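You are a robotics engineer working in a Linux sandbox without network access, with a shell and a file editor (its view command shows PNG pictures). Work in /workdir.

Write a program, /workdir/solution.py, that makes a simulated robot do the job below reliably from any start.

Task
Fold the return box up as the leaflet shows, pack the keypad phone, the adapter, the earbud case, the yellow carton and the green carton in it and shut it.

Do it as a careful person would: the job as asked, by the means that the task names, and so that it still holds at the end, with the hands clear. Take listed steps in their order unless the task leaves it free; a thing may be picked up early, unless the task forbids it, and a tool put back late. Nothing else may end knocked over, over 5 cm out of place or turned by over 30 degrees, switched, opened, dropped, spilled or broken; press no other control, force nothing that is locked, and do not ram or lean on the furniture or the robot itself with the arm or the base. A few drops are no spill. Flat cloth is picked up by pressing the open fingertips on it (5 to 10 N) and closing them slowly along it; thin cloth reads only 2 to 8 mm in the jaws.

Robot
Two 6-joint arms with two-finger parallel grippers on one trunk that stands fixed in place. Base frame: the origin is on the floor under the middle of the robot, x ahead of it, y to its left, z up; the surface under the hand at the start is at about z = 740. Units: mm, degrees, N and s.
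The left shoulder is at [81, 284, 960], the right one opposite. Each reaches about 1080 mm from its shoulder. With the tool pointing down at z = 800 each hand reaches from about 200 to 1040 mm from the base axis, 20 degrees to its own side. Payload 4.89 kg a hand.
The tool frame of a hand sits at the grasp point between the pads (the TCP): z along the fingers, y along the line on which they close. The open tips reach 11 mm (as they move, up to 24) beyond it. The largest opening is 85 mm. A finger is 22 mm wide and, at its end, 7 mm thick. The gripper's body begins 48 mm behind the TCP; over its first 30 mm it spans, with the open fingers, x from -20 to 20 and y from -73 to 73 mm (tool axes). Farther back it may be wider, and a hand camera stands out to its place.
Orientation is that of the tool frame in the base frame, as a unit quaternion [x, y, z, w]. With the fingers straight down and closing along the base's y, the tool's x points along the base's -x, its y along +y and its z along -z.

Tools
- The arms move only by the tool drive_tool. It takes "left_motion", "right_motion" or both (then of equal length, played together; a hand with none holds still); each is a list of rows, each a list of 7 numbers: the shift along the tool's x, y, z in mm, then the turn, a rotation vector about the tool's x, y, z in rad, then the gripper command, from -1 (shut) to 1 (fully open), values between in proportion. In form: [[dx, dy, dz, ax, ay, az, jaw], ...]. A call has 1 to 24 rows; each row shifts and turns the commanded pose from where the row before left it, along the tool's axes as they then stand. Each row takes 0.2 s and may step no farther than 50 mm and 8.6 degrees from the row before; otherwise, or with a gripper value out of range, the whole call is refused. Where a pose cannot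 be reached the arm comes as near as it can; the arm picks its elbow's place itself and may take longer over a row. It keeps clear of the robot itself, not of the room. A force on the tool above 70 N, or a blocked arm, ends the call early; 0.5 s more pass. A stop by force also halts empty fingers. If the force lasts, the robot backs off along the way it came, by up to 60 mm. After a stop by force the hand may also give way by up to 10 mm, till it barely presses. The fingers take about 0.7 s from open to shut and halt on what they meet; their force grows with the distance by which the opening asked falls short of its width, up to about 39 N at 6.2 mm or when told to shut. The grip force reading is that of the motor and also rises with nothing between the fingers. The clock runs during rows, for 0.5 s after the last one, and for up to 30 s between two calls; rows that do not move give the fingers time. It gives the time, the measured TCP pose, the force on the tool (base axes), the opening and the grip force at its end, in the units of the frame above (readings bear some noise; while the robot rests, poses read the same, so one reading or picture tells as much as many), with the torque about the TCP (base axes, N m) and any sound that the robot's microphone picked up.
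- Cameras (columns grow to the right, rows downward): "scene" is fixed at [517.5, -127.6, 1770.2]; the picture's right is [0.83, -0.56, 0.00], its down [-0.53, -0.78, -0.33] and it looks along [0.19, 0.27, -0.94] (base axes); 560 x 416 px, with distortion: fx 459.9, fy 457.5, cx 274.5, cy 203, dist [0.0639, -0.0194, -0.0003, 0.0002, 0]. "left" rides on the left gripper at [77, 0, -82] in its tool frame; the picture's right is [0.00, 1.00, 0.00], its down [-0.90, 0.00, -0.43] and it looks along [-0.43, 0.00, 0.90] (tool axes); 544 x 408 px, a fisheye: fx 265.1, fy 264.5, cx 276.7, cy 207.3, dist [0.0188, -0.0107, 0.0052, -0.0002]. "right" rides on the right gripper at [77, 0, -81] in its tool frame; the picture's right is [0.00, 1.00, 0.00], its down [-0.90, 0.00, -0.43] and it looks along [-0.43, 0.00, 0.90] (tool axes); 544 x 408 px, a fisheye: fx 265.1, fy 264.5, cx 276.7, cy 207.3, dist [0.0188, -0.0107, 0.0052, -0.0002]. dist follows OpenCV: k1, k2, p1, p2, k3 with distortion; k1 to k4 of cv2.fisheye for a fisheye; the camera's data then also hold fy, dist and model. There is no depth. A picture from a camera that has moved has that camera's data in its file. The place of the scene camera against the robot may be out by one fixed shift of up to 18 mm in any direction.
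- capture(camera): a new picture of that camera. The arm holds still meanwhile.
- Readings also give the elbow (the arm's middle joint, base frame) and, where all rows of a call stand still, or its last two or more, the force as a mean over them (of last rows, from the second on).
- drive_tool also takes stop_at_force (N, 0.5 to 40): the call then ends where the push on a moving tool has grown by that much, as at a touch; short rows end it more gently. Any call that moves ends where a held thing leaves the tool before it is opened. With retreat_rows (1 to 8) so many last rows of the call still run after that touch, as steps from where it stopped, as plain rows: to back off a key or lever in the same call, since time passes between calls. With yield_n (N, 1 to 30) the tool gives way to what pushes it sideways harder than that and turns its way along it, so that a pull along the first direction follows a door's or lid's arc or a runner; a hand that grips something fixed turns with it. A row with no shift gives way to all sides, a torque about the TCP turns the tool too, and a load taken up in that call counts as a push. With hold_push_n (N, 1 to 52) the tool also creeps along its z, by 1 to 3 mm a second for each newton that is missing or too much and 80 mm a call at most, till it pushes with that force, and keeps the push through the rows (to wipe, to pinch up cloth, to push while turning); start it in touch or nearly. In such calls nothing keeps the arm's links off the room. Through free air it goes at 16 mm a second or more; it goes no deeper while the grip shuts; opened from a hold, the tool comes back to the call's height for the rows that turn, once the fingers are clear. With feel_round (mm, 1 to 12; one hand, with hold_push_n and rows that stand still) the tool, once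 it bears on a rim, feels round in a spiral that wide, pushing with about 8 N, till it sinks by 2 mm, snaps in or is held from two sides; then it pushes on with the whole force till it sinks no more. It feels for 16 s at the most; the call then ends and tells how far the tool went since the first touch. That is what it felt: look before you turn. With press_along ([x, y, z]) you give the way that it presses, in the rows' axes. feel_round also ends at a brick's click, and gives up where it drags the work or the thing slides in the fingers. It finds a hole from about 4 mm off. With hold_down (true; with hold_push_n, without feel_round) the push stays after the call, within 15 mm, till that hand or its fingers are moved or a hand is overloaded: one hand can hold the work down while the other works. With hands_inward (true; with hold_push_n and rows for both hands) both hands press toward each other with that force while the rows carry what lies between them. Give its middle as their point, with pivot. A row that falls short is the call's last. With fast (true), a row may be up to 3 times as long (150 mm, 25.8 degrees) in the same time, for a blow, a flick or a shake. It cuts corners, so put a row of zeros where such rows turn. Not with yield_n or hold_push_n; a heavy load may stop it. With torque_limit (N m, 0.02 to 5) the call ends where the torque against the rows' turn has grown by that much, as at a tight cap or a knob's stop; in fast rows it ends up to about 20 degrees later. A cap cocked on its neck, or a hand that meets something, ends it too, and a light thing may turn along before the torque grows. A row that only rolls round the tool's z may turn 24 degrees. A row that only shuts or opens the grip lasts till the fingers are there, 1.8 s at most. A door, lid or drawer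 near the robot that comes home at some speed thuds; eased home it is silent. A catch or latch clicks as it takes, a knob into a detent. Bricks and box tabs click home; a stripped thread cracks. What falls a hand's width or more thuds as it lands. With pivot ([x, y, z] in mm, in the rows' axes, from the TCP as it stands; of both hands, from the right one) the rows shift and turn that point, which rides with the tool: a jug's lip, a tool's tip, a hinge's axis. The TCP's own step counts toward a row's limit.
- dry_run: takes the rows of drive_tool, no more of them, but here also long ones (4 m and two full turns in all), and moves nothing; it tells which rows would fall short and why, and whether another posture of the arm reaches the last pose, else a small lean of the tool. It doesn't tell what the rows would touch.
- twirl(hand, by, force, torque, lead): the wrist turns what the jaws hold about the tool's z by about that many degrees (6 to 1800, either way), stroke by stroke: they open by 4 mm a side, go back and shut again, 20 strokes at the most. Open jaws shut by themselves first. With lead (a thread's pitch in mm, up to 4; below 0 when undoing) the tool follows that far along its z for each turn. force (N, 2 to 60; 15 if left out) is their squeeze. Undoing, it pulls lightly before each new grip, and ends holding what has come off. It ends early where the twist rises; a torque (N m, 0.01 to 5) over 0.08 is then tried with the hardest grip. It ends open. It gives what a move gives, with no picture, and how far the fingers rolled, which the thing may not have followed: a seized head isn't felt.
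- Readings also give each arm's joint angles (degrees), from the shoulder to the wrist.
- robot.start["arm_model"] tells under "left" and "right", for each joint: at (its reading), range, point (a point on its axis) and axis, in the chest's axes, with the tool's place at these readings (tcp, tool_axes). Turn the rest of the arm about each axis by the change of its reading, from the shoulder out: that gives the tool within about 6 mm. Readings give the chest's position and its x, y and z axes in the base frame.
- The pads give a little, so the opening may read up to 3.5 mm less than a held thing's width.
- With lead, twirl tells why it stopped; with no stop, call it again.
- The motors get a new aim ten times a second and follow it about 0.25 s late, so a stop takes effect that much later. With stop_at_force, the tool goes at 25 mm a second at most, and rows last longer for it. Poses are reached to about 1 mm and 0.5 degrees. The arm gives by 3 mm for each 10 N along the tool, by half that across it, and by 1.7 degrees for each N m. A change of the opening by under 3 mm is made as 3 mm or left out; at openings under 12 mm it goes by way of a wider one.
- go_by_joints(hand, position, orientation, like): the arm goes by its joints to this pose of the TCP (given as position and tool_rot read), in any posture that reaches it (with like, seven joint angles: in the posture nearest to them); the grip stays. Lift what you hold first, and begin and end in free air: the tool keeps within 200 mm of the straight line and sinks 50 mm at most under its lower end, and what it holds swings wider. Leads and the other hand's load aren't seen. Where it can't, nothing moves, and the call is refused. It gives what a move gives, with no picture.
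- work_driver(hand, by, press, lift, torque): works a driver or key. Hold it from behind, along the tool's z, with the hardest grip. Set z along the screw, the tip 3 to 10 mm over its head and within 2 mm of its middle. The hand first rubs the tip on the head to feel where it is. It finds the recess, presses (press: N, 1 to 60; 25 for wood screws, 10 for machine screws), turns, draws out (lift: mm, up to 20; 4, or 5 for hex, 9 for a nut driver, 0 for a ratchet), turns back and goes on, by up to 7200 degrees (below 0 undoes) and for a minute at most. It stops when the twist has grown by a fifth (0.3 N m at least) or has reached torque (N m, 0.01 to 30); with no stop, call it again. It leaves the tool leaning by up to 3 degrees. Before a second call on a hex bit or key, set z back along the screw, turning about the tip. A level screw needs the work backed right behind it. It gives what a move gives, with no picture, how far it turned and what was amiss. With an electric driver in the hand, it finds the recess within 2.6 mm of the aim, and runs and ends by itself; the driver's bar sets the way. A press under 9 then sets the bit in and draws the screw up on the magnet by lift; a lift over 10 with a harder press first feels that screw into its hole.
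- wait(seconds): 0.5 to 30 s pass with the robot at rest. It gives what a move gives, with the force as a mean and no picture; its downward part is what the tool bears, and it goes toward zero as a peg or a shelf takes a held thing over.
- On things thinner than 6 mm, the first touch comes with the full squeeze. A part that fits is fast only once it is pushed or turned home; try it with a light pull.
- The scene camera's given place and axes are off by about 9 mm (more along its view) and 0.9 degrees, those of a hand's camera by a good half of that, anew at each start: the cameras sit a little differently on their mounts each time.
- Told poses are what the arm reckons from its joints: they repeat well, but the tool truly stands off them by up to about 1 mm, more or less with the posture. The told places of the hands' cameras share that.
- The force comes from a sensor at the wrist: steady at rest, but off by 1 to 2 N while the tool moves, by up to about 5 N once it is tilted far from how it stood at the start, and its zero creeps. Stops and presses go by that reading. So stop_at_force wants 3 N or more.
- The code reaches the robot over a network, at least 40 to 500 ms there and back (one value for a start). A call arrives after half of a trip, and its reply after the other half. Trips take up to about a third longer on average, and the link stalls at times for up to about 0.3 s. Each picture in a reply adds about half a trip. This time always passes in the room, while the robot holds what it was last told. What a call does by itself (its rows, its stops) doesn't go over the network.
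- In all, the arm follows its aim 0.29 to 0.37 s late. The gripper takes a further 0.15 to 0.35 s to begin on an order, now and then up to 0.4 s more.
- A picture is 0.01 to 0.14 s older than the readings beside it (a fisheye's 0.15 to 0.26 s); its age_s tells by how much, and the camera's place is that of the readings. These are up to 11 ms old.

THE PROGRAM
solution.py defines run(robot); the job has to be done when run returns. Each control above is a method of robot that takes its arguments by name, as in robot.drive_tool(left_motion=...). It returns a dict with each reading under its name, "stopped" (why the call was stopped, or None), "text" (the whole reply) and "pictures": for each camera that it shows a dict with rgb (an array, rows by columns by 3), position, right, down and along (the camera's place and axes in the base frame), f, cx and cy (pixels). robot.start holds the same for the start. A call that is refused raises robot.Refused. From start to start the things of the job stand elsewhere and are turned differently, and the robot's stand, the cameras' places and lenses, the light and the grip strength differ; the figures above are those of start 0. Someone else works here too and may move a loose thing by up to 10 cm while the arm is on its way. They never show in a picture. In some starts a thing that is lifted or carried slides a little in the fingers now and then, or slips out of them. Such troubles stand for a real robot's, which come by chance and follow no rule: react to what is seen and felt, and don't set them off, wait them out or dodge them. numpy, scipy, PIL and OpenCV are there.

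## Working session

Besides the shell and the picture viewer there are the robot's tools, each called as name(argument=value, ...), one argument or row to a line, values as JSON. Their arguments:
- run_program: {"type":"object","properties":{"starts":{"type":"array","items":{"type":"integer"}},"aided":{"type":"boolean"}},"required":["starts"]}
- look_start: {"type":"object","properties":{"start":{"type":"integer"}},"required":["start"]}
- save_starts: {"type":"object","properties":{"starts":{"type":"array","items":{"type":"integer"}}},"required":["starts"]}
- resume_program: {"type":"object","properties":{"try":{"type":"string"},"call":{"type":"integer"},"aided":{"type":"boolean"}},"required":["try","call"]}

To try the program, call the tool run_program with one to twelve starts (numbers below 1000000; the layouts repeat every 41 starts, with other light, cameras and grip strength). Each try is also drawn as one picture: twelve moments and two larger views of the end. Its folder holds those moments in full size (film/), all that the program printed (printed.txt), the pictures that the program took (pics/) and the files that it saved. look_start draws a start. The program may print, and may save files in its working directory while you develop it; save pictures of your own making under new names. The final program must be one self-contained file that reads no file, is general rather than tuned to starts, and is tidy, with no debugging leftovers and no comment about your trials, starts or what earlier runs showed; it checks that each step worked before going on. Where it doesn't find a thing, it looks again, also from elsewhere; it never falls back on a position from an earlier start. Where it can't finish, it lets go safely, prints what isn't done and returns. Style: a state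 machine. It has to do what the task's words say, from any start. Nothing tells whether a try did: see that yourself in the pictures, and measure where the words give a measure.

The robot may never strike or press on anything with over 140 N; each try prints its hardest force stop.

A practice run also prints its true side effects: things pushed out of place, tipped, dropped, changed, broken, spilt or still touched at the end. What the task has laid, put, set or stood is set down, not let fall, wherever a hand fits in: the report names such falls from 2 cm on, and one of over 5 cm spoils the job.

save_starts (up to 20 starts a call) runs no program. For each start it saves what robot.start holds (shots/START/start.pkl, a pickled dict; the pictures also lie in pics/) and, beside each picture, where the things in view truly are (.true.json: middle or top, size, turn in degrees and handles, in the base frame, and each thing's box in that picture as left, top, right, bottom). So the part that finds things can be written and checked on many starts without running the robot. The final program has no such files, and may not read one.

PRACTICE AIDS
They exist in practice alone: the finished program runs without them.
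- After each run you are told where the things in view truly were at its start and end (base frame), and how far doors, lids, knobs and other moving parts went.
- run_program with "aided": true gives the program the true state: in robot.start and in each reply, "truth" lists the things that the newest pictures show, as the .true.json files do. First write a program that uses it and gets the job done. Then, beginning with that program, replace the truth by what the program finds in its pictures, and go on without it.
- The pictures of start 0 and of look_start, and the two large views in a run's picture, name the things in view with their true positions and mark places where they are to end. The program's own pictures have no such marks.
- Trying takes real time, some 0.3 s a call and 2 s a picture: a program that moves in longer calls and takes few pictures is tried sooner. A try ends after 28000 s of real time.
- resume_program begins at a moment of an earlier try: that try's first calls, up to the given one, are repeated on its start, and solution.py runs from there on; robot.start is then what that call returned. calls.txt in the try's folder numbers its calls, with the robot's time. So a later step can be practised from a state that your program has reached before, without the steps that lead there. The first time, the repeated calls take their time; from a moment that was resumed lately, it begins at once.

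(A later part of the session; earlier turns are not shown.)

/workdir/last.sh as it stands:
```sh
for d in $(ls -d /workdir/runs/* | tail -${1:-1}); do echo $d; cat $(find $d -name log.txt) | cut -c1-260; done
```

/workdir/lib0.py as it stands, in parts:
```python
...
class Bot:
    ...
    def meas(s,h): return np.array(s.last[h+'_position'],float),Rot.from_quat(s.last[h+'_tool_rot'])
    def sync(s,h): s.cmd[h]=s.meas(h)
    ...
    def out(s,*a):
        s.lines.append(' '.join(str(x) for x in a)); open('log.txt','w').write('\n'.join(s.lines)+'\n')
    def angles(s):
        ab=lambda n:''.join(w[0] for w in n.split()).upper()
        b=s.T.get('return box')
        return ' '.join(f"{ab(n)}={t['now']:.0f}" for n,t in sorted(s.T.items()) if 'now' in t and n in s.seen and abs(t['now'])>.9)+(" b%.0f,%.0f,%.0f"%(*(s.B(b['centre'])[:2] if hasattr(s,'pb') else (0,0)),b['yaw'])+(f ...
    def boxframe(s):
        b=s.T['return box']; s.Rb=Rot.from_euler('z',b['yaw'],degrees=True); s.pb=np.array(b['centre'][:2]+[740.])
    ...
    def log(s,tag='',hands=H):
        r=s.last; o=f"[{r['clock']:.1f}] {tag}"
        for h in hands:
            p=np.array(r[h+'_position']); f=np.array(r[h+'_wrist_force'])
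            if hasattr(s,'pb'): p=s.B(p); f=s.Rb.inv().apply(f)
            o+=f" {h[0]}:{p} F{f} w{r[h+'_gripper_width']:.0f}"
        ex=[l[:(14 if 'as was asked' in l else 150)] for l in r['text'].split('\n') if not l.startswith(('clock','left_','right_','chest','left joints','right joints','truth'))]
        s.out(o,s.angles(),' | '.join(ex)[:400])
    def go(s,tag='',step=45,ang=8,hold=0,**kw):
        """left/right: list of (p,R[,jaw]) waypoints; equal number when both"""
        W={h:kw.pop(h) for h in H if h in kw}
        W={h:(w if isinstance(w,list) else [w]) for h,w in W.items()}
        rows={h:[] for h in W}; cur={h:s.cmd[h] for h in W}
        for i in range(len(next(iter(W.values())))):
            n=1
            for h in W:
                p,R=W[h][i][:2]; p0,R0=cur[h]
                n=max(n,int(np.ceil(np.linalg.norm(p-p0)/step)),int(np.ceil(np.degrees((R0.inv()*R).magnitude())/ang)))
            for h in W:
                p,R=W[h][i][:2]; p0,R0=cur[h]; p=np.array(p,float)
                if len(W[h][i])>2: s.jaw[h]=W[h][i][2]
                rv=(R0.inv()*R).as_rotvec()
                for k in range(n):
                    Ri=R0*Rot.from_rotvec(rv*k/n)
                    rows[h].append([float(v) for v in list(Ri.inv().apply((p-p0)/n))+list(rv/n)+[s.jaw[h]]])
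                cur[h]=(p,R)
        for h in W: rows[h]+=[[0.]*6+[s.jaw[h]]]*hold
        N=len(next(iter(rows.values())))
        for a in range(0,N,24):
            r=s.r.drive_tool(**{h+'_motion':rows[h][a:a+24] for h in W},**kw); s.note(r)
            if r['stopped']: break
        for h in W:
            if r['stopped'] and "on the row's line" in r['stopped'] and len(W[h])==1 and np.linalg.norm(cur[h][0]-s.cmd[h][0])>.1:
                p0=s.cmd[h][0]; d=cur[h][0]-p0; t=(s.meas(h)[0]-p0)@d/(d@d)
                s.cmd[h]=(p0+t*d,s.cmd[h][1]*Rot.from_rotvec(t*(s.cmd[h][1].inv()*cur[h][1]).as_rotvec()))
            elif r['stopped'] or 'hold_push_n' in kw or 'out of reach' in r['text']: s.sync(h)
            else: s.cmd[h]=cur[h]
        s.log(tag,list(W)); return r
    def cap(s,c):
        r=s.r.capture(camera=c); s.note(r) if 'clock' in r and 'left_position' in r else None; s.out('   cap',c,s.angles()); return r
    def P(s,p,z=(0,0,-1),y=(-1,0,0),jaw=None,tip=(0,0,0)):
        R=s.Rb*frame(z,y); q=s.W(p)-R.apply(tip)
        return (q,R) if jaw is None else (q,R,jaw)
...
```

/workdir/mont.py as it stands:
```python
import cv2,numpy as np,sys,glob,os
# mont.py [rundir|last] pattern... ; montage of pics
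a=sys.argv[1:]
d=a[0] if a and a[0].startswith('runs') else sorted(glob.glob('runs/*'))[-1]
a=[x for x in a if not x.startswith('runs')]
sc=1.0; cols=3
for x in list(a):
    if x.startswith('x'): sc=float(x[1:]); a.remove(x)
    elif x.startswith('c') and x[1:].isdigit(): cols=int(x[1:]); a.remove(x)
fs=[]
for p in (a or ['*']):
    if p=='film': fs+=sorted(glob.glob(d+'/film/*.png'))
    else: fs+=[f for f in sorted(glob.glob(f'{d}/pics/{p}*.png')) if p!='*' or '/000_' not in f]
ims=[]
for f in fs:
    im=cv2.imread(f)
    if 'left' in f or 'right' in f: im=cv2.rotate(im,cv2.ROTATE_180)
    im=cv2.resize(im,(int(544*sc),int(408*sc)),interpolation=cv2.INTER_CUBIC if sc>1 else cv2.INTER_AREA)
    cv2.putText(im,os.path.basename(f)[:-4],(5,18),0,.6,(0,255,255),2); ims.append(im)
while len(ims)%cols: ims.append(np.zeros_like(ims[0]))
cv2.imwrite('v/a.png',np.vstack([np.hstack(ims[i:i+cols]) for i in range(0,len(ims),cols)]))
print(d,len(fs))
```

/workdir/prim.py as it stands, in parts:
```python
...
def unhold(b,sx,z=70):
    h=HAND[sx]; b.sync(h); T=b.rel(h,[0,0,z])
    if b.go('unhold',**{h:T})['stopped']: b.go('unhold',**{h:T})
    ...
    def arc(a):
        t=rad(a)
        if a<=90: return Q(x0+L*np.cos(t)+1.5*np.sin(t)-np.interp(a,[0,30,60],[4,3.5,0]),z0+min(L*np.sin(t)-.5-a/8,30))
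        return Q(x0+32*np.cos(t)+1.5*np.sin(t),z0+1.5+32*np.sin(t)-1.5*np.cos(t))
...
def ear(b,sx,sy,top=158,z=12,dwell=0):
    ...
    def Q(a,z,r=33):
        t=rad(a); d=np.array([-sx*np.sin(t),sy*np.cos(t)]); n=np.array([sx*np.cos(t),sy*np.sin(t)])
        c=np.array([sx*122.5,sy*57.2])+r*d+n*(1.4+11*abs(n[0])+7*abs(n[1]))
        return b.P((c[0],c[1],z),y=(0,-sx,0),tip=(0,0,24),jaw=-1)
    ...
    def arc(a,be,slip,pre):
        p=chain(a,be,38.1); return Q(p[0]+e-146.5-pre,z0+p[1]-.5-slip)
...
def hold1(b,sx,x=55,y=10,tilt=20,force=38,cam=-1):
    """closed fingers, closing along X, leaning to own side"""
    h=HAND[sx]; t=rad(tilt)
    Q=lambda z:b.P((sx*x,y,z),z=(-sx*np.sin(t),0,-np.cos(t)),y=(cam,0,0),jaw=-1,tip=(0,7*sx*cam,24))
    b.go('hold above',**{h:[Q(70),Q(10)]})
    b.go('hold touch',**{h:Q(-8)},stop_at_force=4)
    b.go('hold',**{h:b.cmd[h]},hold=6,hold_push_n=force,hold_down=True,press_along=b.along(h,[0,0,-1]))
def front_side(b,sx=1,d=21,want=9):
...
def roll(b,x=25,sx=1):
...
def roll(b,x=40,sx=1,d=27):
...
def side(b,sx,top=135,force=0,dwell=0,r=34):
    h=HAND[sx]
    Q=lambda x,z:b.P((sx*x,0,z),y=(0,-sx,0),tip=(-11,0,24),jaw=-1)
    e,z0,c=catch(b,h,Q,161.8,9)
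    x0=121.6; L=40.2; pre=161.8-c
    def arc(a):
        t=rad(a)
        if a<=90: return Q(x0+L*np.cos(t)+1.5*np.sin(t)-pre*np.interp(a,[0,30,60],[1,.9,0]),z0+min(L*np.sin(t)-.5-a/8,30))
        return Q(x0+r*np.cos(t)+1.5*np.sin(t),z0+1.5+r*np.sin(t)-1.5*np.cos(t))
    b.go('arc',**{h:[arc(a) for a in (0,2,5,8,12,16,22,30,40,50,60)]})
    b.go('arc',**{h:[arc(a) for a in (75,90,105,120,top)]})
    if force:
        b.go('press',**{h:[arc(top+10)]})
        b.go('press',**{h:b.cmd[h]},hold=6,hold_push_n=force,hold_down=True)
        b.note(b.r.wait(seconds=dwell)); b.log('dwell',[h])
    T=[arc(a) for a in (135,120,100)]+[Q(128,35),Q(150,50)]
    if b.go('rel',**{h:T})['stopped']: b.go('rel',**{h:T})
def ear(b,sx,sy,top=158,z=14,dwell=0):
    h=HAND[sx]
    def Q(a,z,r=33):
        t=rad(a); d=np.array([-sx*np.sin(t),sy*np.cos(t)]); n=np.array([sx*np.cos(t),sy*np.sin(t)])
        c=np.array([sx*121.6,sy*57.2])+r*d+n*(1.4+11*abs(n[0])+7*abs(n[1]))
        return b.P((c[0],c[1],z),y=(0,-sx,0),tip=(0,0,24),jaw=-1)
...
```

run_program(
  starts=[21,34],
  aided=true,
)

```text
start 21: the program ran to its end; ended at 156 s after 75 calls; force stops 2, the hardest at 70 N; side effects: none; picture: runs/019_start21/film.png
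truly, at the start (base frame, mm): return box middle [745.0, 44.0, 741.0], turned -89.0 degrees; keypad phone middle [623.0, -291.0, 748.0], turned 102.0 degrees; return box inside top [747.0, 44.0, 743.0], turned -89.0 degrees; adapter middle [846.0, 409.0, 749.0], turned 136.0 degrees; earbud case middle [931.0, 258.0, 749.0], turned -31.0 degrees; yellow carton middle [855.0, -261.0, 749.0], turned -113.0 degrees; green carton middle [836.0, 336.0, 748.0], turned 110.0 degrees; return box right front ear middle [666.0, -99.0, 741.0], turned to 0.0 degrees (shut 90.0, open 0.0); return box right side middle [748.0, -98.0, 741.0], turned to 0.0 degrees (shut 90.0, open 0.0); return box right back ear middle [829.0, -96.0, 741.0], turned to 0.0 degrees (shut 90.0, open 0.0); return box inner wall middle [617.0, 42.0, 741.0], turned to -0.0 degrees (shut 90.0, open 0.0); return box wall top middle [640.0, 42.0, 741.0], turned to -0.0 degrees (shut 90.0, open 0.0); return box front wall middle [664.0, 43.0, 741.0], turned to -0.0 degrees (shut 90.0, open 0.0)
truly, at the end (base frame, mm): return box middle [770.0, 30.0, 742.0], turned -72.0 degrees; keypad phone middle [623.0, -291.0, 748.0], turned 102.0 degrees; return box inside top [772.0, 30.0, 743.0], turned -72.0 degrees; adapter middle [846.0, 409.0, 749.0], turned 136.0 degrees; earbud case middle [931.0, 258.0, 749.0], turned -31.0 degrees; yellow carton middle [855.0, -261.0, 749.0], turned -113.0 degrees; green carton middle [836.0, 336.0, 748.0], turned 110.0 degrees; return box left side middle [731.0, 151.0, 761.0], turned to 73.8 degrees (shut 90.0, open 0.0); return box left back ear middle [809.0, 172.0, 762.0], turned to 10.2 degrees (shut 90.0, open 0.0); return box back wall middle [848.0, 55.0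, 742.0], turned to 0.0 degrees (shut 90.0, open 0.0); return box left front ear middle [651.0, 132.0, 759.0], turned to -15.3 degrees (shut 90.0, open 0.0); return box front wall middle [693.0, 5.0, 742.0], turned to -0.0 degrees (shut 90.0, open 0.0); return box wall top middle [670.0, -2.0, 742.0], turned to 0.1 degrees (shut 90.0, open 0.0); return box right side middle [807.0, -84.0, 762.0], turned to 94.9 degrees (shut 90.0, open 0.0); return box right front ear middle [738.0, -123.0, 763.0], turned to -39.7 degrees (shut 90.0, open 0.0); return box inner wall middle [648.0, -9.0, 742.0], turned to -0.0 degrees (shut 90.0, open 0.0)
truly, parts that move: return box right front ear turns from 90 (shut) to 0 (open) degrees: 0 at the start, -77.4 to 0 on the way, -39.7 at the end; return box right side turns from 90 (shut) to 0 (open) degrees: 0 at the start, 0 to 160.4 on the way, 94.9 at the end; return box right back ear turns from 90 (shut) to 0 (open) degrees: 0 at the start, -77.3 to 0.1 on the way, -39.7 at the end; return box inner wall turns from 90 (shut) to 0 (open) degrees: -0 at the start, -0 to -0 on the way, -0 at the end; return box wall top turns from 90 (shut) to 0 (open) degrees: -0 at the start, -0 to 0.1 on the way, 0.1 at the end; return box front wall turns from 90 (shut) to 0 (open) degrees: -0 at the start, -0 to 0.3 on the way, -0 at the end; return box back wall turns from 90 (shut) to 0 (open) degrees: -0 at the start, -0 to 0.4 on the way, 0 at the end; return box left side turns from 90 (shut) to 0 (open) degrees: 0 at the start, 0 to 160.4 on the way, 73.8 at the end

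start 34: the program ran to its end; ended at 151 s after 73 calls; force stops 2, the hardest at 70 N; side effects: return box left side is still touched; picture: runs/019_start34/film.png
truly, at the start (base frame, mm): return box middle [667.0, 36.0, 741.0], turned -86.0 degrees; keypad phone middle [707.0, -299.0, 748.0], turned 10.0 degrees; return box inside top [669.0, 37.0, 743.0], turned -86.0 degrees; adapter middle [627.0, 268.0, 749.0], turned 88.0 degrees; earbud case middle [672.0, 398.0, 749.0], turned -33.0 degrees; yellow carton middle [739.0, -195.0, 749.0], turned -111.0 degrees; green carton middle [576.0, 391.0, 748.0], turned 38.0 degrees; return box right side middle [678.0, -105.0, 741.0], turned to 0.0 degrees (shut 90.0, open 0.0); return box right back ear middle [758.0, -99.0, 741.0], turned to 0.0 degrees (shut 90.0, open 0.0); return box right front ear middle [595.0, -111.0, 741.0], turned to 0.0 degrees (shut 90.0, open 0.0); return box right lid wing middle [837.0, -83.0, 741.0], turned to 0.0 degrees (shut 90.0, open 0.0); return box left front ear middle [574.0, 172.0, 741.0], turned to 0.0 degrees (shut 90.0, open 0.0); return box left side middle [656.0, 178.0, 741.0], turned to 0.0 degrees (shut 90.0, open 0.0); return box back wall middle [748.0, 43.0, 741.0], turned to -0.0 degrees (shut 90.0, open 0.0); return box front wall middle [586.0, 30.0, 741.0], turned to -0.0 degrees (shut 90.0, open 0.0); return box wall top middle [562.0, 28.0, 741.0], turned to -0.0 degrees (shut 90.0, open 0.0)
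truly, at the end (base frame, mm): return box middle [697.0, -13.0, 741.0], turned -73.0 degrees; keypad phone middle [707.0, -299.0, 748.0], turned 10.0 degrees; return box inside top [698.0, -12.0, 743.0], turned -73.0 degrees; adapter middle [627.0, 268.0, 749.0], turned 88.0 degrees; earbud case middle [672.0, 398.0, 749.0], turned -33.0 degrees; yellow carton middle [739.0, -195.0, 749.0], turned -111.0 degrees; green carton middle [576.0, 391.0, 748.0], turned 38.0 degrees; return box left side middle [659.0, 113.0, 760.0], turned to 60.8 degrees (shut 90.0, open 0.0); return box left back ear middle [735.0, 138.0, 758.0], turned to -5.9 degrees (shut 90.0, open 0.0); return box left front ear middle [579.0, 92.0, 758.0], turned to -7.7 degrees (shut 90.0, open 0.0); return box front wall middle [619.0, -36.0, 742.0], turned to 0.7 degrees (shut 90.0, open 0.0); return box back wall middle [775.0, 11.0, 742.0], turned to 0.1 degrees (shut 90.0, open 0.0); return box wall top middle [596.0, -43.0, 742.0], turned to -0.0 degrees (shut 90.0, open 0.0); return box right side middle [732.0, -128.0, 762.0], turned to 91.7 degrees (shut 90.0, open 0.0); return box right front ear middle [663.0, -166.0, 762.0], turned to -40.3 degrees (shut 90.0, open 0.0); return box inner wall middle [574.0, -50.0, 742.0], turned to 0.0 degrees (shut 90.0, open 0.0)
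truly, parts that move: return box right side turns from 90 (shut) to 0 (open) degrees: 0 at the start, 0 to 160.4 on the way, 91.7 at the end; return box right back ear turns from 90 (shut) to 0 (open) degrees: 0 at the start, -77.7 to 0.1 on the way, -40.3 at the end; return box right front ear turns from 90 (shut) to 0 (open) degrees: 0 at the start, -77.7 to 0 on the way, -40.3 at the end; return box right lid wing turns from 90 (shut) to 0 (open) degrees: 0 at the start, 0 to 0.1 on the way, 0.1 at the end; return box left front ear turns from 90 (shut) to 0 (open) degrees: 0 at the start, -77.9 to 0 on the way, -7.7 at the end; return box left side turns from 90 (shut) to 0 (open) degrees: 0 at the start, 0 to 160.5 on the way, 60.8 at the end; return box back wall turns from 90 (shut) to 0 (open) degrees: -0 at the start, -0 to 0.5 on the way, 0.1 at the end; return box front wall turns from 90 (shut) to 0 (open) degrees: -0 at the start, -0 to 0.7 on the way, 0.7 at the end
```

```bash
cd /workdir && ./last.sh 2 | grep -v 'above\|touch'
```

```text
/workdir/runs/019_start21
   cap scene  b0,0,-89
[8.7] hold l:[-52.4 9.7 25.3] F[-2.3 -11.4 37.9] w0  b0,0,-89 
[16.8] in r:[173.0 0.4 24.1] F[10.1 -2.1 3.6] w0  b0,1,-89 
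[19.9] arc r:[159.9 0.5 54.9] F[13.8 -2.2 9.4] w0 RS=48 b-1,1,-89 
[21.8] arc r:[110.8 0.2 50.9] F[3.8 -0.3 1.3] w0 RS=132 b-1,1,-89 
[22.9] press r:[108.1 0.5 48.7] F[6.2 -2.1 5.9] w0 RBE=-6 RFE=-6 RS=138 b-1,1,-89 
[25.2] press r:[105.1 1.0 43.2] F[0.7 -3.0 17.7] w0 RBE=-33 RFE=-33 RS=148 b-1,1,-89 
[29.0] dwell r:[104.2 1.2 36.5] F[-2.2 -1.6 20.4] w0 RBE=-77 RFE=-77 RS=160 b-1,1,-89 
[30.9] rel r:[161.7 -0.1 56.2] F[-0.2 0.1 0.0] w0 RBE=-40 RFE=-40 RS=92 b-1,1,-89 
   cap scene RBE=-40 RFE=-40 RS=92 b-1,1,-89
[38.5] hold r:[54.4 9.6 24.6] F[1.1 -14.2 37.4] w0 RBE=-40 RFE=-40 RS=91 b1,-0,-89 
[40.8] unhold l:[-50.5 9.3 75.5] F[0.2 1.1 -1.2] w0 RBE=-40 RFE=-40 RS=91 b0,1,-89 
[47.6] in l:[-172.3 -0.2 24.0] F[-11.0 -2.4 6.6] w0 RBE=-40 RFE=-40 RS=91 b0,1,-89 
[50.8] arc l:[-156.9 -0.1 51.6] F[-8.6 0.1 4.5] w0 LS=53 RBE=-40 RFE=-40 RS=91 b1,1,-89 
[52.7] arc l:[-109.8 -0.2 49.4] F[-4.2 0.2 1.8] w0 LS=134 RBE=-40 RFE=-40 RS=91 b1,1,-89 
[53.8] press l:[-107.8 -0.3 47.5] F[-8.0 -2.1 6.7] w0 LBE=-7 LFE=-7 LS=139 RBE=-40 RFE=-40 RS=91 b1,2,-89 
[56.1] press l:[-104.2 -0.4 42.1] F[-0.9 -3.9 18.4] w0 LBE=-41 LFE=-41 LS=150 RBE=-40 RFE=-40 RS=91 b1,2,-89 
[59.9] dwell l:[-103.0 0.1 36.7] F[2.3 -2.4 20.5] w0 LBE=-78 LFE=-78 LS=160 RBE=-40 RFE=-40 RS=91 b1,2,-89 
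[61.8] rel l:[-161.4 0.0 59.5] F[-0.0 -0.3 0.4] w0 LBE=-40 LFE=-40 LS=92 RBE=-40 RFE=-40 RS=91 b1,2,-89 
   cap scene LBE=-40 LFE=-40 LS=92 RBE=-40 RFE=-40 RS=91 b1,2,-89
[66.5] ear l:[-113.3 -89.5 24.3] F[0.3 -0.6 1.7] w0 LFE=-15 LS=93 RBE=-40 RFE=-39 RS=91 b20,7,-83 stops so far: 1, the hardest at 70 N | stopped in row 11 (right hand): the force on the tool passed its limit at 70 N (the readings are from after the stop); the 
[69.8] rel l:[-95.8 -81.0 80.6] F[-0.2 -0.1 0.0] w0 LFE=-15 LS=92 RBE=-40 RFE=-39 RS=91 b30,12,-82 stops so far: 1, the hardest at 70 N
[78.8] ear l:[-98.3 30.4 39.7] F[-1.0 -0.3 0.3] w0 LBE=19 LS=94 RBE=-40 RS=91 b45,-2,-73 stops so far: 1, the hardest at 70 N
[80.9] rel l:[-97.1 78.0 80.9] F[-0.4 -0.6 -0.1] w0 LBE=10 LS=92 RBE=-40 RS=91 b50,2,-76 stops so far: 1, the hardest at 70 N
[88.2] hold l:[-58.4 8.8 32.9] F[0.8 -10.3 36.5] w0 LBE=10 LFE=-15 LS=85 RBE=-40 RS=91 b50,2,-76 stops so far: 1, the hardest at 70 N
[89.6] unhold r:[60.5 14.4 96.7] F[-0.5 -0.9 -0.2] w0 LBE=10 LFE=-15 LS=85 RBE=-40 RS=91 b50,2,-76 stops so far: 1, the hardest at 70 N
[100.2] ear r:[94.8 34.0 40.6] F[-3.0 2.6 8.1] w0 LBE=10 LS=74 RBE=-72 RFE=-71 RS=160 b26,-20,-71 stops so far: 2, the hardest at 70 N
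[103.3] rel r:[94.3 79.9 78.2] F[-0.2 -0.2 0.1] w0 LBE=10 LFE=-15 LS=74 RBE=-40 RFE=-40 RS=95 b23,23,-70 stops so far: 2, the hardest at 70 N
[109.3] ear r:[95.1 -31.7 37.1] F[0.0 0.1 0.1] w0 LBE=10 LFE=-15 LS=74 RFE=-40 RS=95 b23,23,-70 stops so far: 2, the hardest at 70 N
[111.5] rel r:[93.9 -79.5 78.8] F[-0.2 0.2 -0.7] w0 LBE=10 LFE=-15 LS=74 RFE=-40 b23,23,-70 stops so far: 2, the hardest at 70 N
   cap scene LBE=10 LFE=-15 LS=74 RFE=-40 b23,23,-70
[117.2] in r:[122.6 -136.2 24.1] F[1.7 0.0 3.3] w0 LBE=10 LFE=-15 LS=74 RFE=-40 RS=95 b-4,1,-71 stops so far: 2, the hardest at 70 N
[118.4] in r:[120.9 -136.6 24.0] F[2.0 -0.2 2.7] w0 LBE=10 LFE=-15 LS=74 RFE=-40 RS=95 b-5,2,-71 stops so far: 2, the hardest at 70 N
[119.5] in r:[118.9 -136.3 23.8] F[1.7 -1.2 3.3] w0 LBE=10 LFE=-15 LS=74 RFE=-40 RS=95 b-6,1,-72 stops so far: 2, the hardest at 70 N
[120.6] in r:[117.2 -136.2 24.0] F[2.3 -0.0 3.2] w0 LBE=10 LFE=-15 LS=74 RFE=-40 RS=95 b-7,1,-72 stops so far: 2, the hardest at 70 N
[121.8] in r:[114.8 -136.3 24.0] F[2.5 0.8 2.9] w0 LBE=10 LFE=-15 LS=74 RFE=-40 RS=95 b-9,2,-72 stops so far: 2, the hardest at 70 N
edge 103.81112118410525 0.10000000000002274 104.76666666666668
[125.7] arc r:[114.4 -81.1 92.6] F[-0.2 -0.0 0.1] w0 LBE=10 LFE=-15 LS=74 RFE=-40 RS=95 b-9,2,-72 stops so far: 2, the hardest at 70 N
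[127.0] arc r:[114.4 -66.6 93.7] F[-0.4 -0.2 -0.3] w0 LBE=10 LFE=-15 LS=74 RBE=-40 RFE=-40 RS=95 b-9,2,-72 stops so far: 2, the hardest at 70 N
[128.9] rel r:[139.9 -127.1 83.2] F[-0.1 0.4 0.7] w0 LBE=10 LFE=-15 LS=74 RFE=-40 RS=95 b-9,2,-72 stops so far: 2, the hardest at 70 N
   cap scene LBE=10 LFE=-15 LS=74 RFE=-40 RS=95 b-9,2,-72
[131.8] pre r:[39.0 -160.9 34.2] F[-2.4 -1.1 1.8] w14 LBE=10 LFE=-15 LS=74 RFE=-40 b0,0,-72 stops so far: 2, the hardest at 70 N
[134.1] push r:[38.9 -60.9 60.7] F[-2.4 -0.9 1.7] w40 LBE=10 LFE=-15 LS=74 RFE=-40 RS=95 b0,0,-72 stops so far: 2, the hardest at 70 N
[135.9] fold(87, 65, 12, 3) r:[39.3 -62.0 49.3] F[-2.1 -0.5 1.8] w48 LBE=10 LFE=-15 LS=74 RFE=-40 RS=95 b0,0,-72 stops so far: 2, the hardest at 70 N
[137.7] fold(85, 80, 12, 3) r:[39.3 -60.7 48.5] F[-1.7 -0.8 1.4] w43 LBE=10 LFE=-15 LS=74 RFE=-40 RS=95 b0,0,-72 stops so far: 2, the hardest at 70 N
[139.4] fold(86, 84, 14, 3) r:[38.9 -58.9 47.7] F[-1.6 -0.7 1.2] w40 LBE=10 LFE=-15 LS=74 RFE=-40 RS=95 b0,0,-72 stops so far: 2, the hardest at 70 N
[141.2] fold(87, 86, 22, 3) r:[39.4 -56.7 46.4] F[-1.1 -0.9 0.9] w37 LBE=10 LFE=-15 LS=74 RFE=-40 RS=95 b0,0,-72 stops so far: 2, the hardest at 70 N
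[142.5] fold(87, 88, 35, 3) r:[38.8 -55.9 45.0] F[-1.0 -0.5 0.8] w32 LBE=10 LFE=-15 LS=74 RFE=-40 RS=95 b0,0,-72 stops so far: 2, the hardest at 70 N
[144.5] fold(88, 88, 50, 3) r:[39.0 -54.1 44.1] F[-0.3 -0.7 0.3] w26 LBE=10 LFE=-15 LS=74 RFE=-40 RS=95 b0,0,-72 stops so far: 2, the hardest at 70 N
[145.8] fold(88, 90, 65, 3) r:[39.1 -53.9 42.3] F[-0.2 0.1 0.3] w19 LBE=10 LFE=-15 LS=74 RFE=-40 RS=95 b0,0,-72 stops so far: 2, the hardest at 70 N
[147.8] fold(89, 90, 80, 3) r:[38.5 -52.9 41.0] F[0.3 0.3 -0.2] w12 LBE=10 LFE=-15 LS=74 RFE=-40 RS=95 b0,0,-72 stops so far: 2, the hardest at 70 N
[149.7] fold(90, 90, 90, 1) r:[38.6 -51.7 40.1] F[0.2 0.5 0.0] w10 LBE=10 LFE=-15 LS=74 RFE=-40 RS=95 b0,0,-72 stops so far: 2, the hardest at 70 N
   cap scene LBE=10 LFE=-15 LS=74 RFE=-40 RS=95 b0,0,-72
   cap right LBE=10 LFE=-15 LS=74 RFE=-40 RS=95 b0,0,-72
[152.0] pinch r:[38.6 -51.7 40.2] F[0.4 0.8 -0.4] w0 LBE=10 LFE=-15 LS=74 RFE=-40 RS=95 b0,0,-72 stops so far: 2, the hardest at 70 N
[153.7] open r:[38.6 -51.7 40.1] F[0.1 0.7 0.1] w43 LBE=10 LFE=-15 LS=74 RFE=-40 RS=95 b0,0,-72 stops so far: 2, the hardest at 70 N
[155.1] up r:[38.9 -51.5 120.4] F[-0.0 0.9 -0.6] w43 LBE=10 LFE=-15 LS=74 RFE=-40 RS=95 b0,0,-72 stops so far: 2, the hardest at 70 N
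   cap scene LBE=10 LFE=-15 LS=74 RFE=-40 RS=95 b0,0,-72
/workdir/runs/019_start34
   cap scene  b0,0,-86
[7.6] hold l:[-51.9 10.2 25.3] F[-3.7 -10.7 39.4] w0  b0,0,-86 
[14.9] in r:[172.5 -0.4 23.9] F[10.5 -0.3 1.2] w0  b0,0,-86 
[18.1] arc r:[159.7 -0.2 54.4] F[16.3 -3.6 11.1] w0 RS=48 b-1,1,-86 
[20.1] arc r:[110.7 -0.3 50.7] F[3.6 -0.1 1.1] w0 RS=132 b-1,1,-86 
[21.3] press r:[107.8 -0.2 48.1] F[6.7 -1.2 6.0] w0 RBE=-6 RFE=-6 RS=138 b-1,1,-86 
[23.6] press r:[105.6 0.5 42.4] F[2.2 -2.0 17.7] w0 RBE=-36 RFE=-36 RS=149 b-1,1,-86 
[27.4] dwell r:[104.2 0.8 35.8] F[-0.8 -3.1 20.9] w0 RBE=-78 RFE=-78 RS=160 b-1,1,-86 
[30.3] rel r:[160.5 0.0 56.9] F[0.2 0.9 -0.9] w0 RBE=-40 RFE=-40 RS=92 b-1,1,-86 
   cap scene RBE=-40 RFE=-40 RS=92 b-1,1,-86
[38.3] hold r:[53.4 10.3 24.5] F[1.0 -10.0 37.8] w0 RBE=-40 RFE=-40 RS=92 b0,0,-86 
[40.6] unhold l:[-49.8 9.7 77.5] F[-0.5 -0.3 -0.9] w0 RBE=-40 RFE=-40 RS=92 b0,0,-86 
[47.6] in l:[-171.8 -0.5 24.4] F[-10.9 0.5 4.5] w0 RBE=-40 RFE=-40 RS=92 b0,1,-86 
[50.8] arc l:[-155.5 -0.1 50.6] F[-6.2 0.6 2.5] w0 LS=55 RBE=-40 RFE=-40 RS=92 b1,1,-85 
[52.7] arc l:[-110.0 -0.9 49.1] F[-3.7 -0.2 2.1] w0 LS=134 RBE=-40 RFE=-40 RS=92 b1,1,-85 
[53.9] press l:[-107.6 -0.9 47.0] F[-8.8 -1.5 7.1] w0 LBE=-8 LFE=-8 LS=139 RBE=-40 RFE=-40 RS=92 b1,1,-85 
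[56.3] press l:[-104.6 -0.5 41.9] F[-2.0 -3.9 17.2] w0 LBE=-41 LFE=-41 LS=150 RBE=-40 RFE=-40 RS=92 b1,1,-85 
[60.1] dwell l:[-103.5 0.2 36.4] F[-1.3 -2.3 21.0] w0 LBE=-78 LFE=-78 LS=160 RBE=-40 RFE=-40 RS=92 b1,1,-85 
[62.1] rel l:[-161.4 -0.1 59.2] F[-0.1 -0.3 -0.5] w0 LBE=-41 LFE=-41 LS=92 RBE=-40 RFE=-40 RS=92 b1,1,-85 
   cap scene LBE=-41 LFE=-41 LS=92 RBE=-40 RFE=-40 RS=92 b1,1,-85
[68.4] ear l:[-97.9 -34.1 24.5] F[-8.2 -8.6 6.0] w0 LBE=-40 LFE=-7 LS=102 RFE=-40 RS=91 b33,18,-82 
[70.6] rel l:[-94.6 -79.3 63.3] F[-0.3 -0.3 -0.5] w0 LFE=-7 LS=92 RBE=-40 RFE=-40 RS=91 b33,14,-80 
[76.4] ear l:[-98.9 58.9 25.3] F[-0.2 0.3 0.3] w0 LBE=-2 LS=95 RBE=-40 RS=91 b42,8,-78 stops so far: 1, the hardest at 70 N | stopped in row 15 (right hand): the force on the tool passed its limit at 70 N (the readings are from after the stop); the commanded p
[79.5] rel l:[-95.0 80.1 78.1] F[-0.3 0.0 -0.2] w0 LBE=-6 LS=92 RBE=-40 RS=91 b48,8,-78 stops so far: 1, the hardest at 70 N
[87.0] hold l:[-56.8 11.3 33.4] F[-1.1 -9.1 39.0] w0 LBE=-6 LFE=-8 LS=86 RBE=-40 RS=91 b48,8,-78 stops so far: 1, the hardest at 70 N
[88.4] unhold r:[59.7 10.9 96.1] F[-0.5 1.1 0.1] w0 LBE=-6 LFE=-8 LS=86 RS=91 b48,8,-78 stops so far: 1, the hardest at 70 N
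[94.1] ear r:[134.8 87.8 52.0] F[0.1 -0.8 2.1] w0 LBE=-6 LFE=-7 LS=57 RBE=-40 RFE=-40 RS=141 b57,26,-71 stops so far: 2, the hardest at 70 N | stopped in row 7 (left hand): the force on the tool passed its limit at 70 N (the readings are from after the stop); 
[97.3] rel r:[94.9 79.1 79.9] F[-0.6 0.6 -0.5] w0 LBE=-6 LFE=-7 LS=57 RBE=-40 RS=92 b57,26,-71 stops so far: 2, the hardest at 70 N
[103.5] ear r:[95.8 -32.3 38.3] F[0.4 -0.0 0.1] w0 LBE=-6 LFE=-7 LS=57 RFE=-40 RS=92 b57,26,-71 stops so far: 2, the hardest at 70 N
[105.7] rel r:[94.7 -79.5 80.2] F[0.4 -0.8 -1.1] w0 LBE=-6 LFE=-7 LS=57 RFE=-40 b57,26,-71 stops so far: 2, the hardest at 70 N
   cap scene LBE=-6 LFE=-7 LS=57 RFE=-40 b57,26,-71
[111.7] in r:[124.0 -137.0 23.8] F[3.6 -0.7 2.8] w0 LBE=-6 LFE=-8 LS=60 RFE=-40 RS=92 b-2,-0,-72 stops so far: 2, the hardest at 70 N
[112.9] in r:[122.8 -136.8 23.8] F[4.9 -0.7 3.2] w0 LBE=-6 LFE=-8 LS=60 RFE=-40 RS=92 b-2,-0,-72 stops so far: 2, the hardest at 70 N
[114.1] in r:[120.3 -136.9 23.9] F[5.1 -1.4 3.3] w0 LBE=-6 LFE=-8 LS=61 RFE=-40 RS=92 b-4,-1,-72 stops so far: 2, the hardest at 70 N
[115.2] in r:[118.6 -136.8 23.9] F[5.1 -0.6 1.7] w0 LBE=-6 LFE=-8 LS=62 RFE=-40 RS=92 b-5,-0,-73 stops so far: 2, the hardest at 70 N
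[116.4] in r:[116.7 -137.3 23.9] F[4.9 -0.9 2.4] w0 LBE=-6 LFE=-8 LS=62 RFE=-40 RS=92 b-7,-1,-73 stops so far: 2, the hardest at 70 N
edge 105.66822263872876 -0.20000000000004547 104.76666666666668
[120.3] arc r:[115.2 -81.1 91.7] F[0.4 -0.3 0.1] w0 LBE=-6 LFE=-8 LS=62 RFE=-40 RS=92 b-8,-1,-73 stops so far: 2, the hardest at 70 N
[121.7] arc r:[115.6 -66.7 93.6] F[0.4 -0.0 -0.3] w0 LBE=-6 LFE=-8 LS=62 RBE=-40 RFE=-40 RS=92 b-7,-1,-73 stops so far: 2, the hardest at 70 N
[123.8] rel r:[140.7 -127.6 83.4] F[-0.4 -0.2 -0.4] w0 LBE=-6 LFE=-8 LS=61 RFE=-40 RS=92 b-7,-1,-73 stops so far: 2, the hardest at 70 N
   cap scene LBE=-6 LFE=-8 LS=61 RFE=-40 RS=92 b-7,-1,-73
[126.8] pre r:[39.7 -161.5 34.2] F[-1.8 1.3 -0.1] w14 LBE=-6 LFE=-8 LS=61 RFE=-40 b0,0,-73 stops so far: 2, the hardest at 70 N
[129.2] push r:[39.9 -61.4 60.6] F[-2.1 0.6 -0.1] w40 LBE=-6 LFE=-8 LS=61 RFE=-40 RS=92 b0,0,-73 stops so far: 2, the hardest at 70 N
[131.0] fold(87, 65, 12, 3) r:[39.6 -62.7 49.5] F[-2.3 1.1 0.2] w47 LBE=-6 LFE=-8 LS=61 RFE=-40 RS=92 b0,0,-73 stops so far: 2, the hardest at 70 N
[132.8] fold(85, 80, 12, 3) r:[39.2 -61.3 48.1] F[-1.7 1.2 -0.2] w42 LBE=-6 LFE=-8 LS=61 RFE=-40 RS=92 b0,0,-73 stops so far: 2, the hardest at 70 N
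[134.0] fold(86, 84, 14, 3) r:[39.5 -59.7 47.7] F[-0.8 0.4 -0.2] w42 LBE=-6 LFE=-8 LS=61 RFE=-40 RS=92 b0,0,-73 stops so far: 2, the hardest at 70 N
[135.8] fold(87, 86, 22, 3) r:[39.9 -57.4 46.9] F[-1.4 0.9 0.0] w37 LBE=-6 LFE=-8 LS=61 RFE=-40 RS=92 b0,0,-73 stops so far: 2, the hardest at 70 N
[137.2] fold(87, 88, 35, 3) r:[39.7 -56.1 45.3] F[-0.9 0.3 -0.1] w32 LBE=-6 LFE=-8 LS=61 RFE=-40 RS=92 b0,0,-73 stops so far: 2, the hardest at 70 N
[138.6] fold(88, 88, 50, 3) r:[39.6 -54.6 44.1] F[-0.0 0.5 0.3] w26 LBE=-6 LFE=-8 LS=61 RFE=-40 RS=92 b0,0,-73 stops so far: 2, the hardest at 70 N
[140.6] fold(88, 90, 65, 3) r:[39.9 -54.2 42.2] F[-0.1 -0.5 -0.9] w19 LBE=-6 LFE=-8 LS=61 RFE=-40 RS=92 b0,0,-73 stops so far: 2, the hardest at 70 N
[142.6] fold(89, 90, 80, 3) r:[40.0 -52.5 40.9] F[0.3 -1.0 -1.0] w12 LBE=-6 LFE=-8 LS=61 RFE=-40 RS=92 b0,0,-73 stops so far: 2, the hardest at 70 N
[144.7] fold(90, 90, 90, 1) r:[40.0 -52.0 40.1] F[0.6 0.2 -0.4] w10 LBE=-6 LFE=-8 LS=61 RFE=-40 RS=92 b0,0,-73 stops so far: 2, the hardest at 70 N
   cap scene LBE=-6 LFE=-8 LS=61 RFE=-40 RS=92 b0,0,-73
   cap right LBE=-6 LFE=-8 LS=61 RFE=-40 RS=92 b0,0,-73
[147.3] pinch r:[40.0 -52.0 40.1] F[0.9 0.0 -0.4] w0 LBE=-6 LFE=-8 LS=61 RFE=-40 RS=92 b0,0,-73 stops so far: 2, the hardest at 70 N
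[149.2] open r:[39.9 -52.0 40.2] F[0.7 0.1 -0.3] w43 LBE=-6 LFE=-8 LS=61 RFE=-40 RS=92 b0,0,-73 stops so far: 2, the hardest at 70 N
[150.6] up r:[39.6 -52.0 120.5] F[0.6 0.2 -1.5] w43 LBE=-6 LFE=-8 LS=61 RFE=-40 RS=92 b0,0,-73 stops so far: 2, the hardest at 70 N
   cap scene LBE=-6 LFE=-8 LS=61 RFE=-40 RS=92 b0,0,-73
```

```bash
cd /workdir && python3 - <<'EOF'
s=open('lib0.py').read()
s=s.replace("""            else: s.cmd[h]=cur[h]
        s.log(tag,list(W)); return r""","""            else:
                s.cmd[h]=cur[h]
                if np.linalg.norm(r[h+'_wrist_force'])<3.5 and np.linalg.norm(s.meas(h)[0]-cur[h][0])>1.8: s.out('   resync',h,s.meas(h)[0]-cur[h][0]); s.sync(h)
        s.log(tag,list(W))
        if r['stopped'] and 'passed its limit' in r['stopped']: raise SystemExit
        return r""")
s=s.replace("""        return ' '.join(f"{ab(n)}={t['now']:.0f}" for n,t in sorted(s.T.items()) if 'now' in t and n in s.seen and abs(t['now'])>.9)+""",
"""        old=s.__dict__.setdefault('old',{}); new={ab(n):round(t['now']) for n,t in sorted(s.T.items()) if 'now' in t and n in s.seen}
        ch=' '.join(f'{k}={v}' for k,v in new.items() if abs(old.get(k,0)-v)>=1 and (abs(v)>1 or abs(old.get(k,0))>1)); old.update(new)
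        return ch+""")
open('lib0.py','w').write(s)
s=open('prim.py').read()
s=s.replace("""    T=[arc(a) for a in (135,120,100)]+[Q(128,35),Q(150,50)]
    if b.go('rel',**{h:T})['stopped']: b.go('rel',**{h:T})
""","""    b.sync(h); T=[arc(a) for a in (135,120,100)]+[Q(128,45),Q(150,60)]
    if b.go('rel',**{h:T})['stopped']: b.go('rel',**{h:T})
""")
open('prim.py','w').write(s)
EOF
cat > e1.py <<'EOF'
def run(robot):
    b=Bot(robot); b.cap('scene'); b.boxframe(); P=b.P
    ear(b,-1,-1); ear(b,-1,1,dwell=10)
    hold1(b,-1,x=55); unhold(b,1)
    ear(b,1,1,dwell=10); ear(b,1,-1); b.cap('scene'); b.boxframe()
    front_side(b); b.cap('scene'); b.boxframe()
    roll(b,x=40); b.cap('scene')
EOF
cat lib0.py prim.py e1.py > solution.py; grep -n '6[0-4]\.[0-9] s' runs/019_start21/calls.txt
```

```text
27:27 61.8 s drive_tool
28:28 62.1 s capture
29:29 63.7 s drive_tool
```

resume_program(
  try="runs/019_start21",
  call=27,
  aided=true,
)

```text
start 21: the program ran to its end; ended at 150 s after 44 calls; force stops 0; side effects: return box is still touched; picture: runs/020_start21/film.png
truly, at the start (base frame, mm): return box middle [745.0, 44.0, 741.0], turned -89.0 degrees; keypad phone middle [623.0, -291.0, 748.0], turned 102.0 degrees; return box inside top [747.0, 44.0, 743.0], turned -89.0 degrees; adapter middle [846.0, 409.0, 749.0], turned 136.0 degrees; earbud case middle [931.0, 258.0, 749.0], turned -31.0 degrees; yellow carton middle [855.0, -261.0, 749.0], turned -113.0 degrees; green carton middle [836.0, 336.0, 748.0], turned 110.0 degrees; return box right front ear middle [666.0, -99.0, 741.0], turned to 0.0 degrees (shut 90.0, open 0.0); return box right side middle [748.0, -98.0, 741.0], turned to 0.0 degrees (shut 90.0, open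 0.0); return box right back ear middle [829.0, -96.0, 741.0], turned to 0.0 degrees (shut 90.0, open 0.0); return box inner wall middle [617.0, 42.0, 741.0], turned to -0.0 degrees (shut 90.0, open 0.0); return box wall top middle [640.0, 42.0, 741.0], turned to -0.0 degrees (shut 90.0, open 0.0); return box front wall middle [664.0, 43.0, 741.0], turned to -0.0 degrees (shut 90.0, open 0.0)
truly, at the end (base frame, mm): return box middle [751.0, 45.0, 741.0], turned -89.0 degrees; keypad phone middle [623.0, -291.0, 748.0], turned 102.0 degrees; return box inside top [753.0, 45.0, 743.0], turned -89.0 degrees; adapter middle [846.0, 409.0, 749.0], turned 136.0 degrees; earbud case middle [931.0, 258.0, 749.0], turned -31.0 degrees; yellow carton middle [855.0, -261.0, 749.0], turned -113.0 degrees; green carton middle [836.0, 336.0, 748.0], turned 110.0 degrees; return box left back ear middle [808.0, 143.0, 761.0], turned to 87.6 degrees (shut 90.0, open 0.0); return box left side middle [749.0, 166.0, 762.0], turned to 91.4 degrees (shut 90.0, open 0.0); return box left front ear middle [692.0, 139.0, 761.0], turned to 88.1 degrees (shut 90.0, open 0.0); return box inner wall middle [683.0, 43.0, 794.0], turned to 29.7 degrees (shut 90.0, open 0.0); return box back wall middle [833.0, 46.0, 741.0], turned to 0.2 degrees (shut 90.0, open 0.0); return box wall top middle [667.0, 43.0, 777.0], turned to 56.7 degrees (shut 90.0, open 0.0); return box front wall middle [678.0, 43.0, 758.0], turned to 52.5 degrees (shut 90.0, open 0.0); return box right front ear middle [695.0, -52.0, 761.0], turned to 88.0 degrees (shut 90.0, open 0.0); return box right side middle [754.0, -76.0, 762.0], turned to 91.2 degrees (shut 90.0, open 0.0)
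truly, parts that move: return box right front ear turns from 90 (shut) to 0 (open) degrees: 0 at the start, -77.4 to 154.6 on the way, 88 at the end; return box right side turns from 90 (shut) to 0 (open) degrees: 0 at the start, 0 to 160.4 on the way, 91.2 at the end; return box right back ear turns from 90 (shut) to 0 (open) degrees: 0 at the start, -77.3 to 158.2 on the way, 89.7 at the end; return box inner wall turns from 90 (shut) to 0 (open) degrees: -0 at the start, -0 to 54.7 on the way, 29.7 at the end; return box wall top turns from 90 (shut) to 0 (open) degrees: -0 at the start, -0 to 99.2 on the way, 56.7 at the end; return box front wall turns from 90 (shut) to 0 (open) degrees: -0 at the start, -0 to 94 on the way, 52.5 at the end; return box back wall turns from 90 (shut) to 0 (open) degrees: -0 at the start, -0 to 0.3 on the way, 0.2 at the end; return box left side turns from 90 (shut) to 0 (open) degrees: 0 at the start, 0 to 160.4 on the way, 91.4 at the end
```

```bash
cd /workdir && ./last.sh 1 | grep -v 'above\|touch'
```

```text
/workdir/runs/020_start21
   cap scene LBE=-40 LFE=-40 LS=92 RBE=-40 RFE=-40 RS=91 b0,0,-89
[67.9] ear l:[-96.4 -32.2 38.3] F[0.1 -0.9 0.1] w0 LFE=156 LS=86 b0,0,-89 
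[70.0] rel l:[-94.4 -79.6 78.8] F[-0.4 -0.7 -0.4] w0 LFE=80 LS=85 b0,0,-89 
[79.0] ear l:[-96.1 32.1 38.3] F[0.5 0.3 0.2] w0 LBE=155 b0,0,-89 
[81.2] rel l:[-95.1 79.6 79.2] F[-0.2 -0.9 -0.1] w0 LBE=88 b0,0,-89 
[88.8] hold l:[-56.4 9.9 25.1] F[-3.0 -11.4 38.9] w0  b0,1,-89 
   resync right [-2.4 1.4 -19.1]
[90.1] unhold r:[52.0 7.7 75.6] F[-1.0 -1.2 -0.4] w0  b0,1,-89 
[100.7] ear r:[96.5 32.5 37.6] F[-0.5 0.7 0.2] w0 RBE=158 RS=86 b0,1,-89 
[102.8] rel r:[95.1 79.6 78.7] F[0.2 0.3 -0.1] w0 RBE=90 RS=85 b0,2,-89 
[108.8] ear r:[96.1 -31.4 37.6] F[-0.9 -0.6 0.4] w0 RFE=155 RS=87 b0,2,-89 
[111.0] rel r:[94.7 -79.6 78.8] F[0.2 -0.2 -0.7] w0 RFE=79 RS=85 b0,2,-89 
   cap scene  b0,2,-89
[116.5] in r:[127.8 -136.2 24.1] F[12.3 -2.1 2.8] w0  b0,0,-89 
edge 116.84329268740983 0.20000000000004547 112.76666666666668
[120.5] arc r:[126.8 -81.3 93.3] F[10.6 -4.2 4.3] w0 FW=67 IW=5 LFE=85 LS=83 RFE=85 RS=83 WT=6 b-1,1,-89 
[121.8] arc r:[127.0 -66.2 94.9] F[9.9 -3.9 5.2] w0 FW=78 LFE=87 RFE=87 b-1,1,-89 
[123.7] rel r:[140.6 -126.7 83.2] F[-0.3 0.3 0.3] w0 FW=37 IW=1 LFE=80 RFE=79 WT=1 b-1,1,-89 
   cap scene  b-1,1,-89
[126.6] pre r:[39.6 -160.2 33.8] F[-1.4 -1.1 2.3] w14  b0,0,-89 
[128.9] push r:[39.4 -60.9 63.3] F[-2.3 -6.2 7.7] w41 FW=94 IW=13 LFE=122 LS=81 RFE=120 RS=81 WT=41 b0,0,-89 
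[130.7] fold(87, 65, 12, 3) r:[39.4 -61.1 53.0] F[-2.7 -3.5 8.0] w48 LFE=120 LS=80 RFE=121 WT=51 b0,0,-89 
[132.5] fold(85, 80, 12, 3) r:[39.4 -58.7 53.0] F[-0.4 -0.7 11.0] w44 FW=93 IW=12 LFE=112 LS=81 RFE=112 WT=64 b0,0,-89 
[134.3] fold(86, 84, 14, 3) r:[39.6 -57.4 54.4] F[-0.6 -1.8 12.0] w42 IW=13 LS=83 RS=82 WT=67 b0,0,-89 
[136.1] fold(87, 86, 22, 3) r:[39.4 -55.4 56.3] F[1.2 -4.9 17.4] w39 FW=92 IW=17 LFE=113 LS=84 RFE=113 RS=84 WT=69 b0,0,-89 
[137.4] fold(87, 88, 35, 3) r:[39.5 -53.2 56.1] F[-1.0 -0.9 19.4] w34 LFE=110 LS=89 RFE=110 RS=89 WT=80 b0,0,-89 
[139.4] fold(88, 88, 50, 3) r:[39.2 -50.8 55.8] F[0.5 -0.4 21.6] w30 FW=91 IW=22 LFE=105 LS=92 RFE=104 RS=92 WT=86 b0,0,-89 
[140.8] fold(88, 90, 65, 3) r:[39.3 -51.2 50.2] F[0.2 0.1 14.1] w21 IW=41 LFE=92 RFE=92 WT=99 b0,0,-89 
[142.7] fold(89, 90, 80, 3) r:[39.4 -50.0 49.2] F[-0.8 -2.4 12.7] w20 IW=54 LFE=91 RFE=91 b0,0,-89 
[143.9] fold(90, 90, 90, 1) r:[39.4 -48.9 49.5] F[1.2 -2.6 16.4] w20 IW=55 b0,0,-89 
   cap scene  b0,0,-89
   cap right  b0,0,-89
[145.7] pinch r:[39.4 -48.8 49.5] F[0.9 -2.2 15.9] w20  b0,0,-89 
   resync right [4.2 0.2 10.9]
[148.1] open r:[39.9 -47.7 51.1] F[-0.1 0.1 2.6] w43 FW=86 IW=41 LFE=89 RFE=89 WT=90 b0,0,-89 
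   resync right [0.6 0.2 -10.3]
[149.4] up r:[39.7 -47.1 120.8] F[-0.1 0.6 -0.3] w43 FW=52 IW=30 LFE=88 LS=91 RFE=88 RS=91 WT=57 b0,0,-89 
   cap scene  b0,0,-89
```

```bash
cd /workdir && python3 mont.py x1 c3 && ls runs/020_start21/ runs/020_start21/pics | head -50; tail -12 runs/020_start21/calls.txt
```

```text
runs/020_start21 6
runs/020_start21/:
calls.txt
film
film.png
log.txt
pics
printed.txt
solution.py

runs/020_start21/pics:
039_scene.json
039_scene.png
065_scene.json
065_scene.png
073_scene.json
073_scene.png
087_scene.json
087_scene.png
088_right.json
088_right.png
092_scene.json
092_scene.png
60 136.1 s drive_tool
61 137.4 s drive_tool
62 139.4 s drive_tool
63 140.8 s drive_tool
64 142.7 s drive_tool
65 143.9 s drive_tool
66 144.1 s capture
67 144.5 s capture
68 145.7 s drive_tool
69 148.1 s drive_tool
70 149.4 s drive_tool
71 149.7 s capture
```

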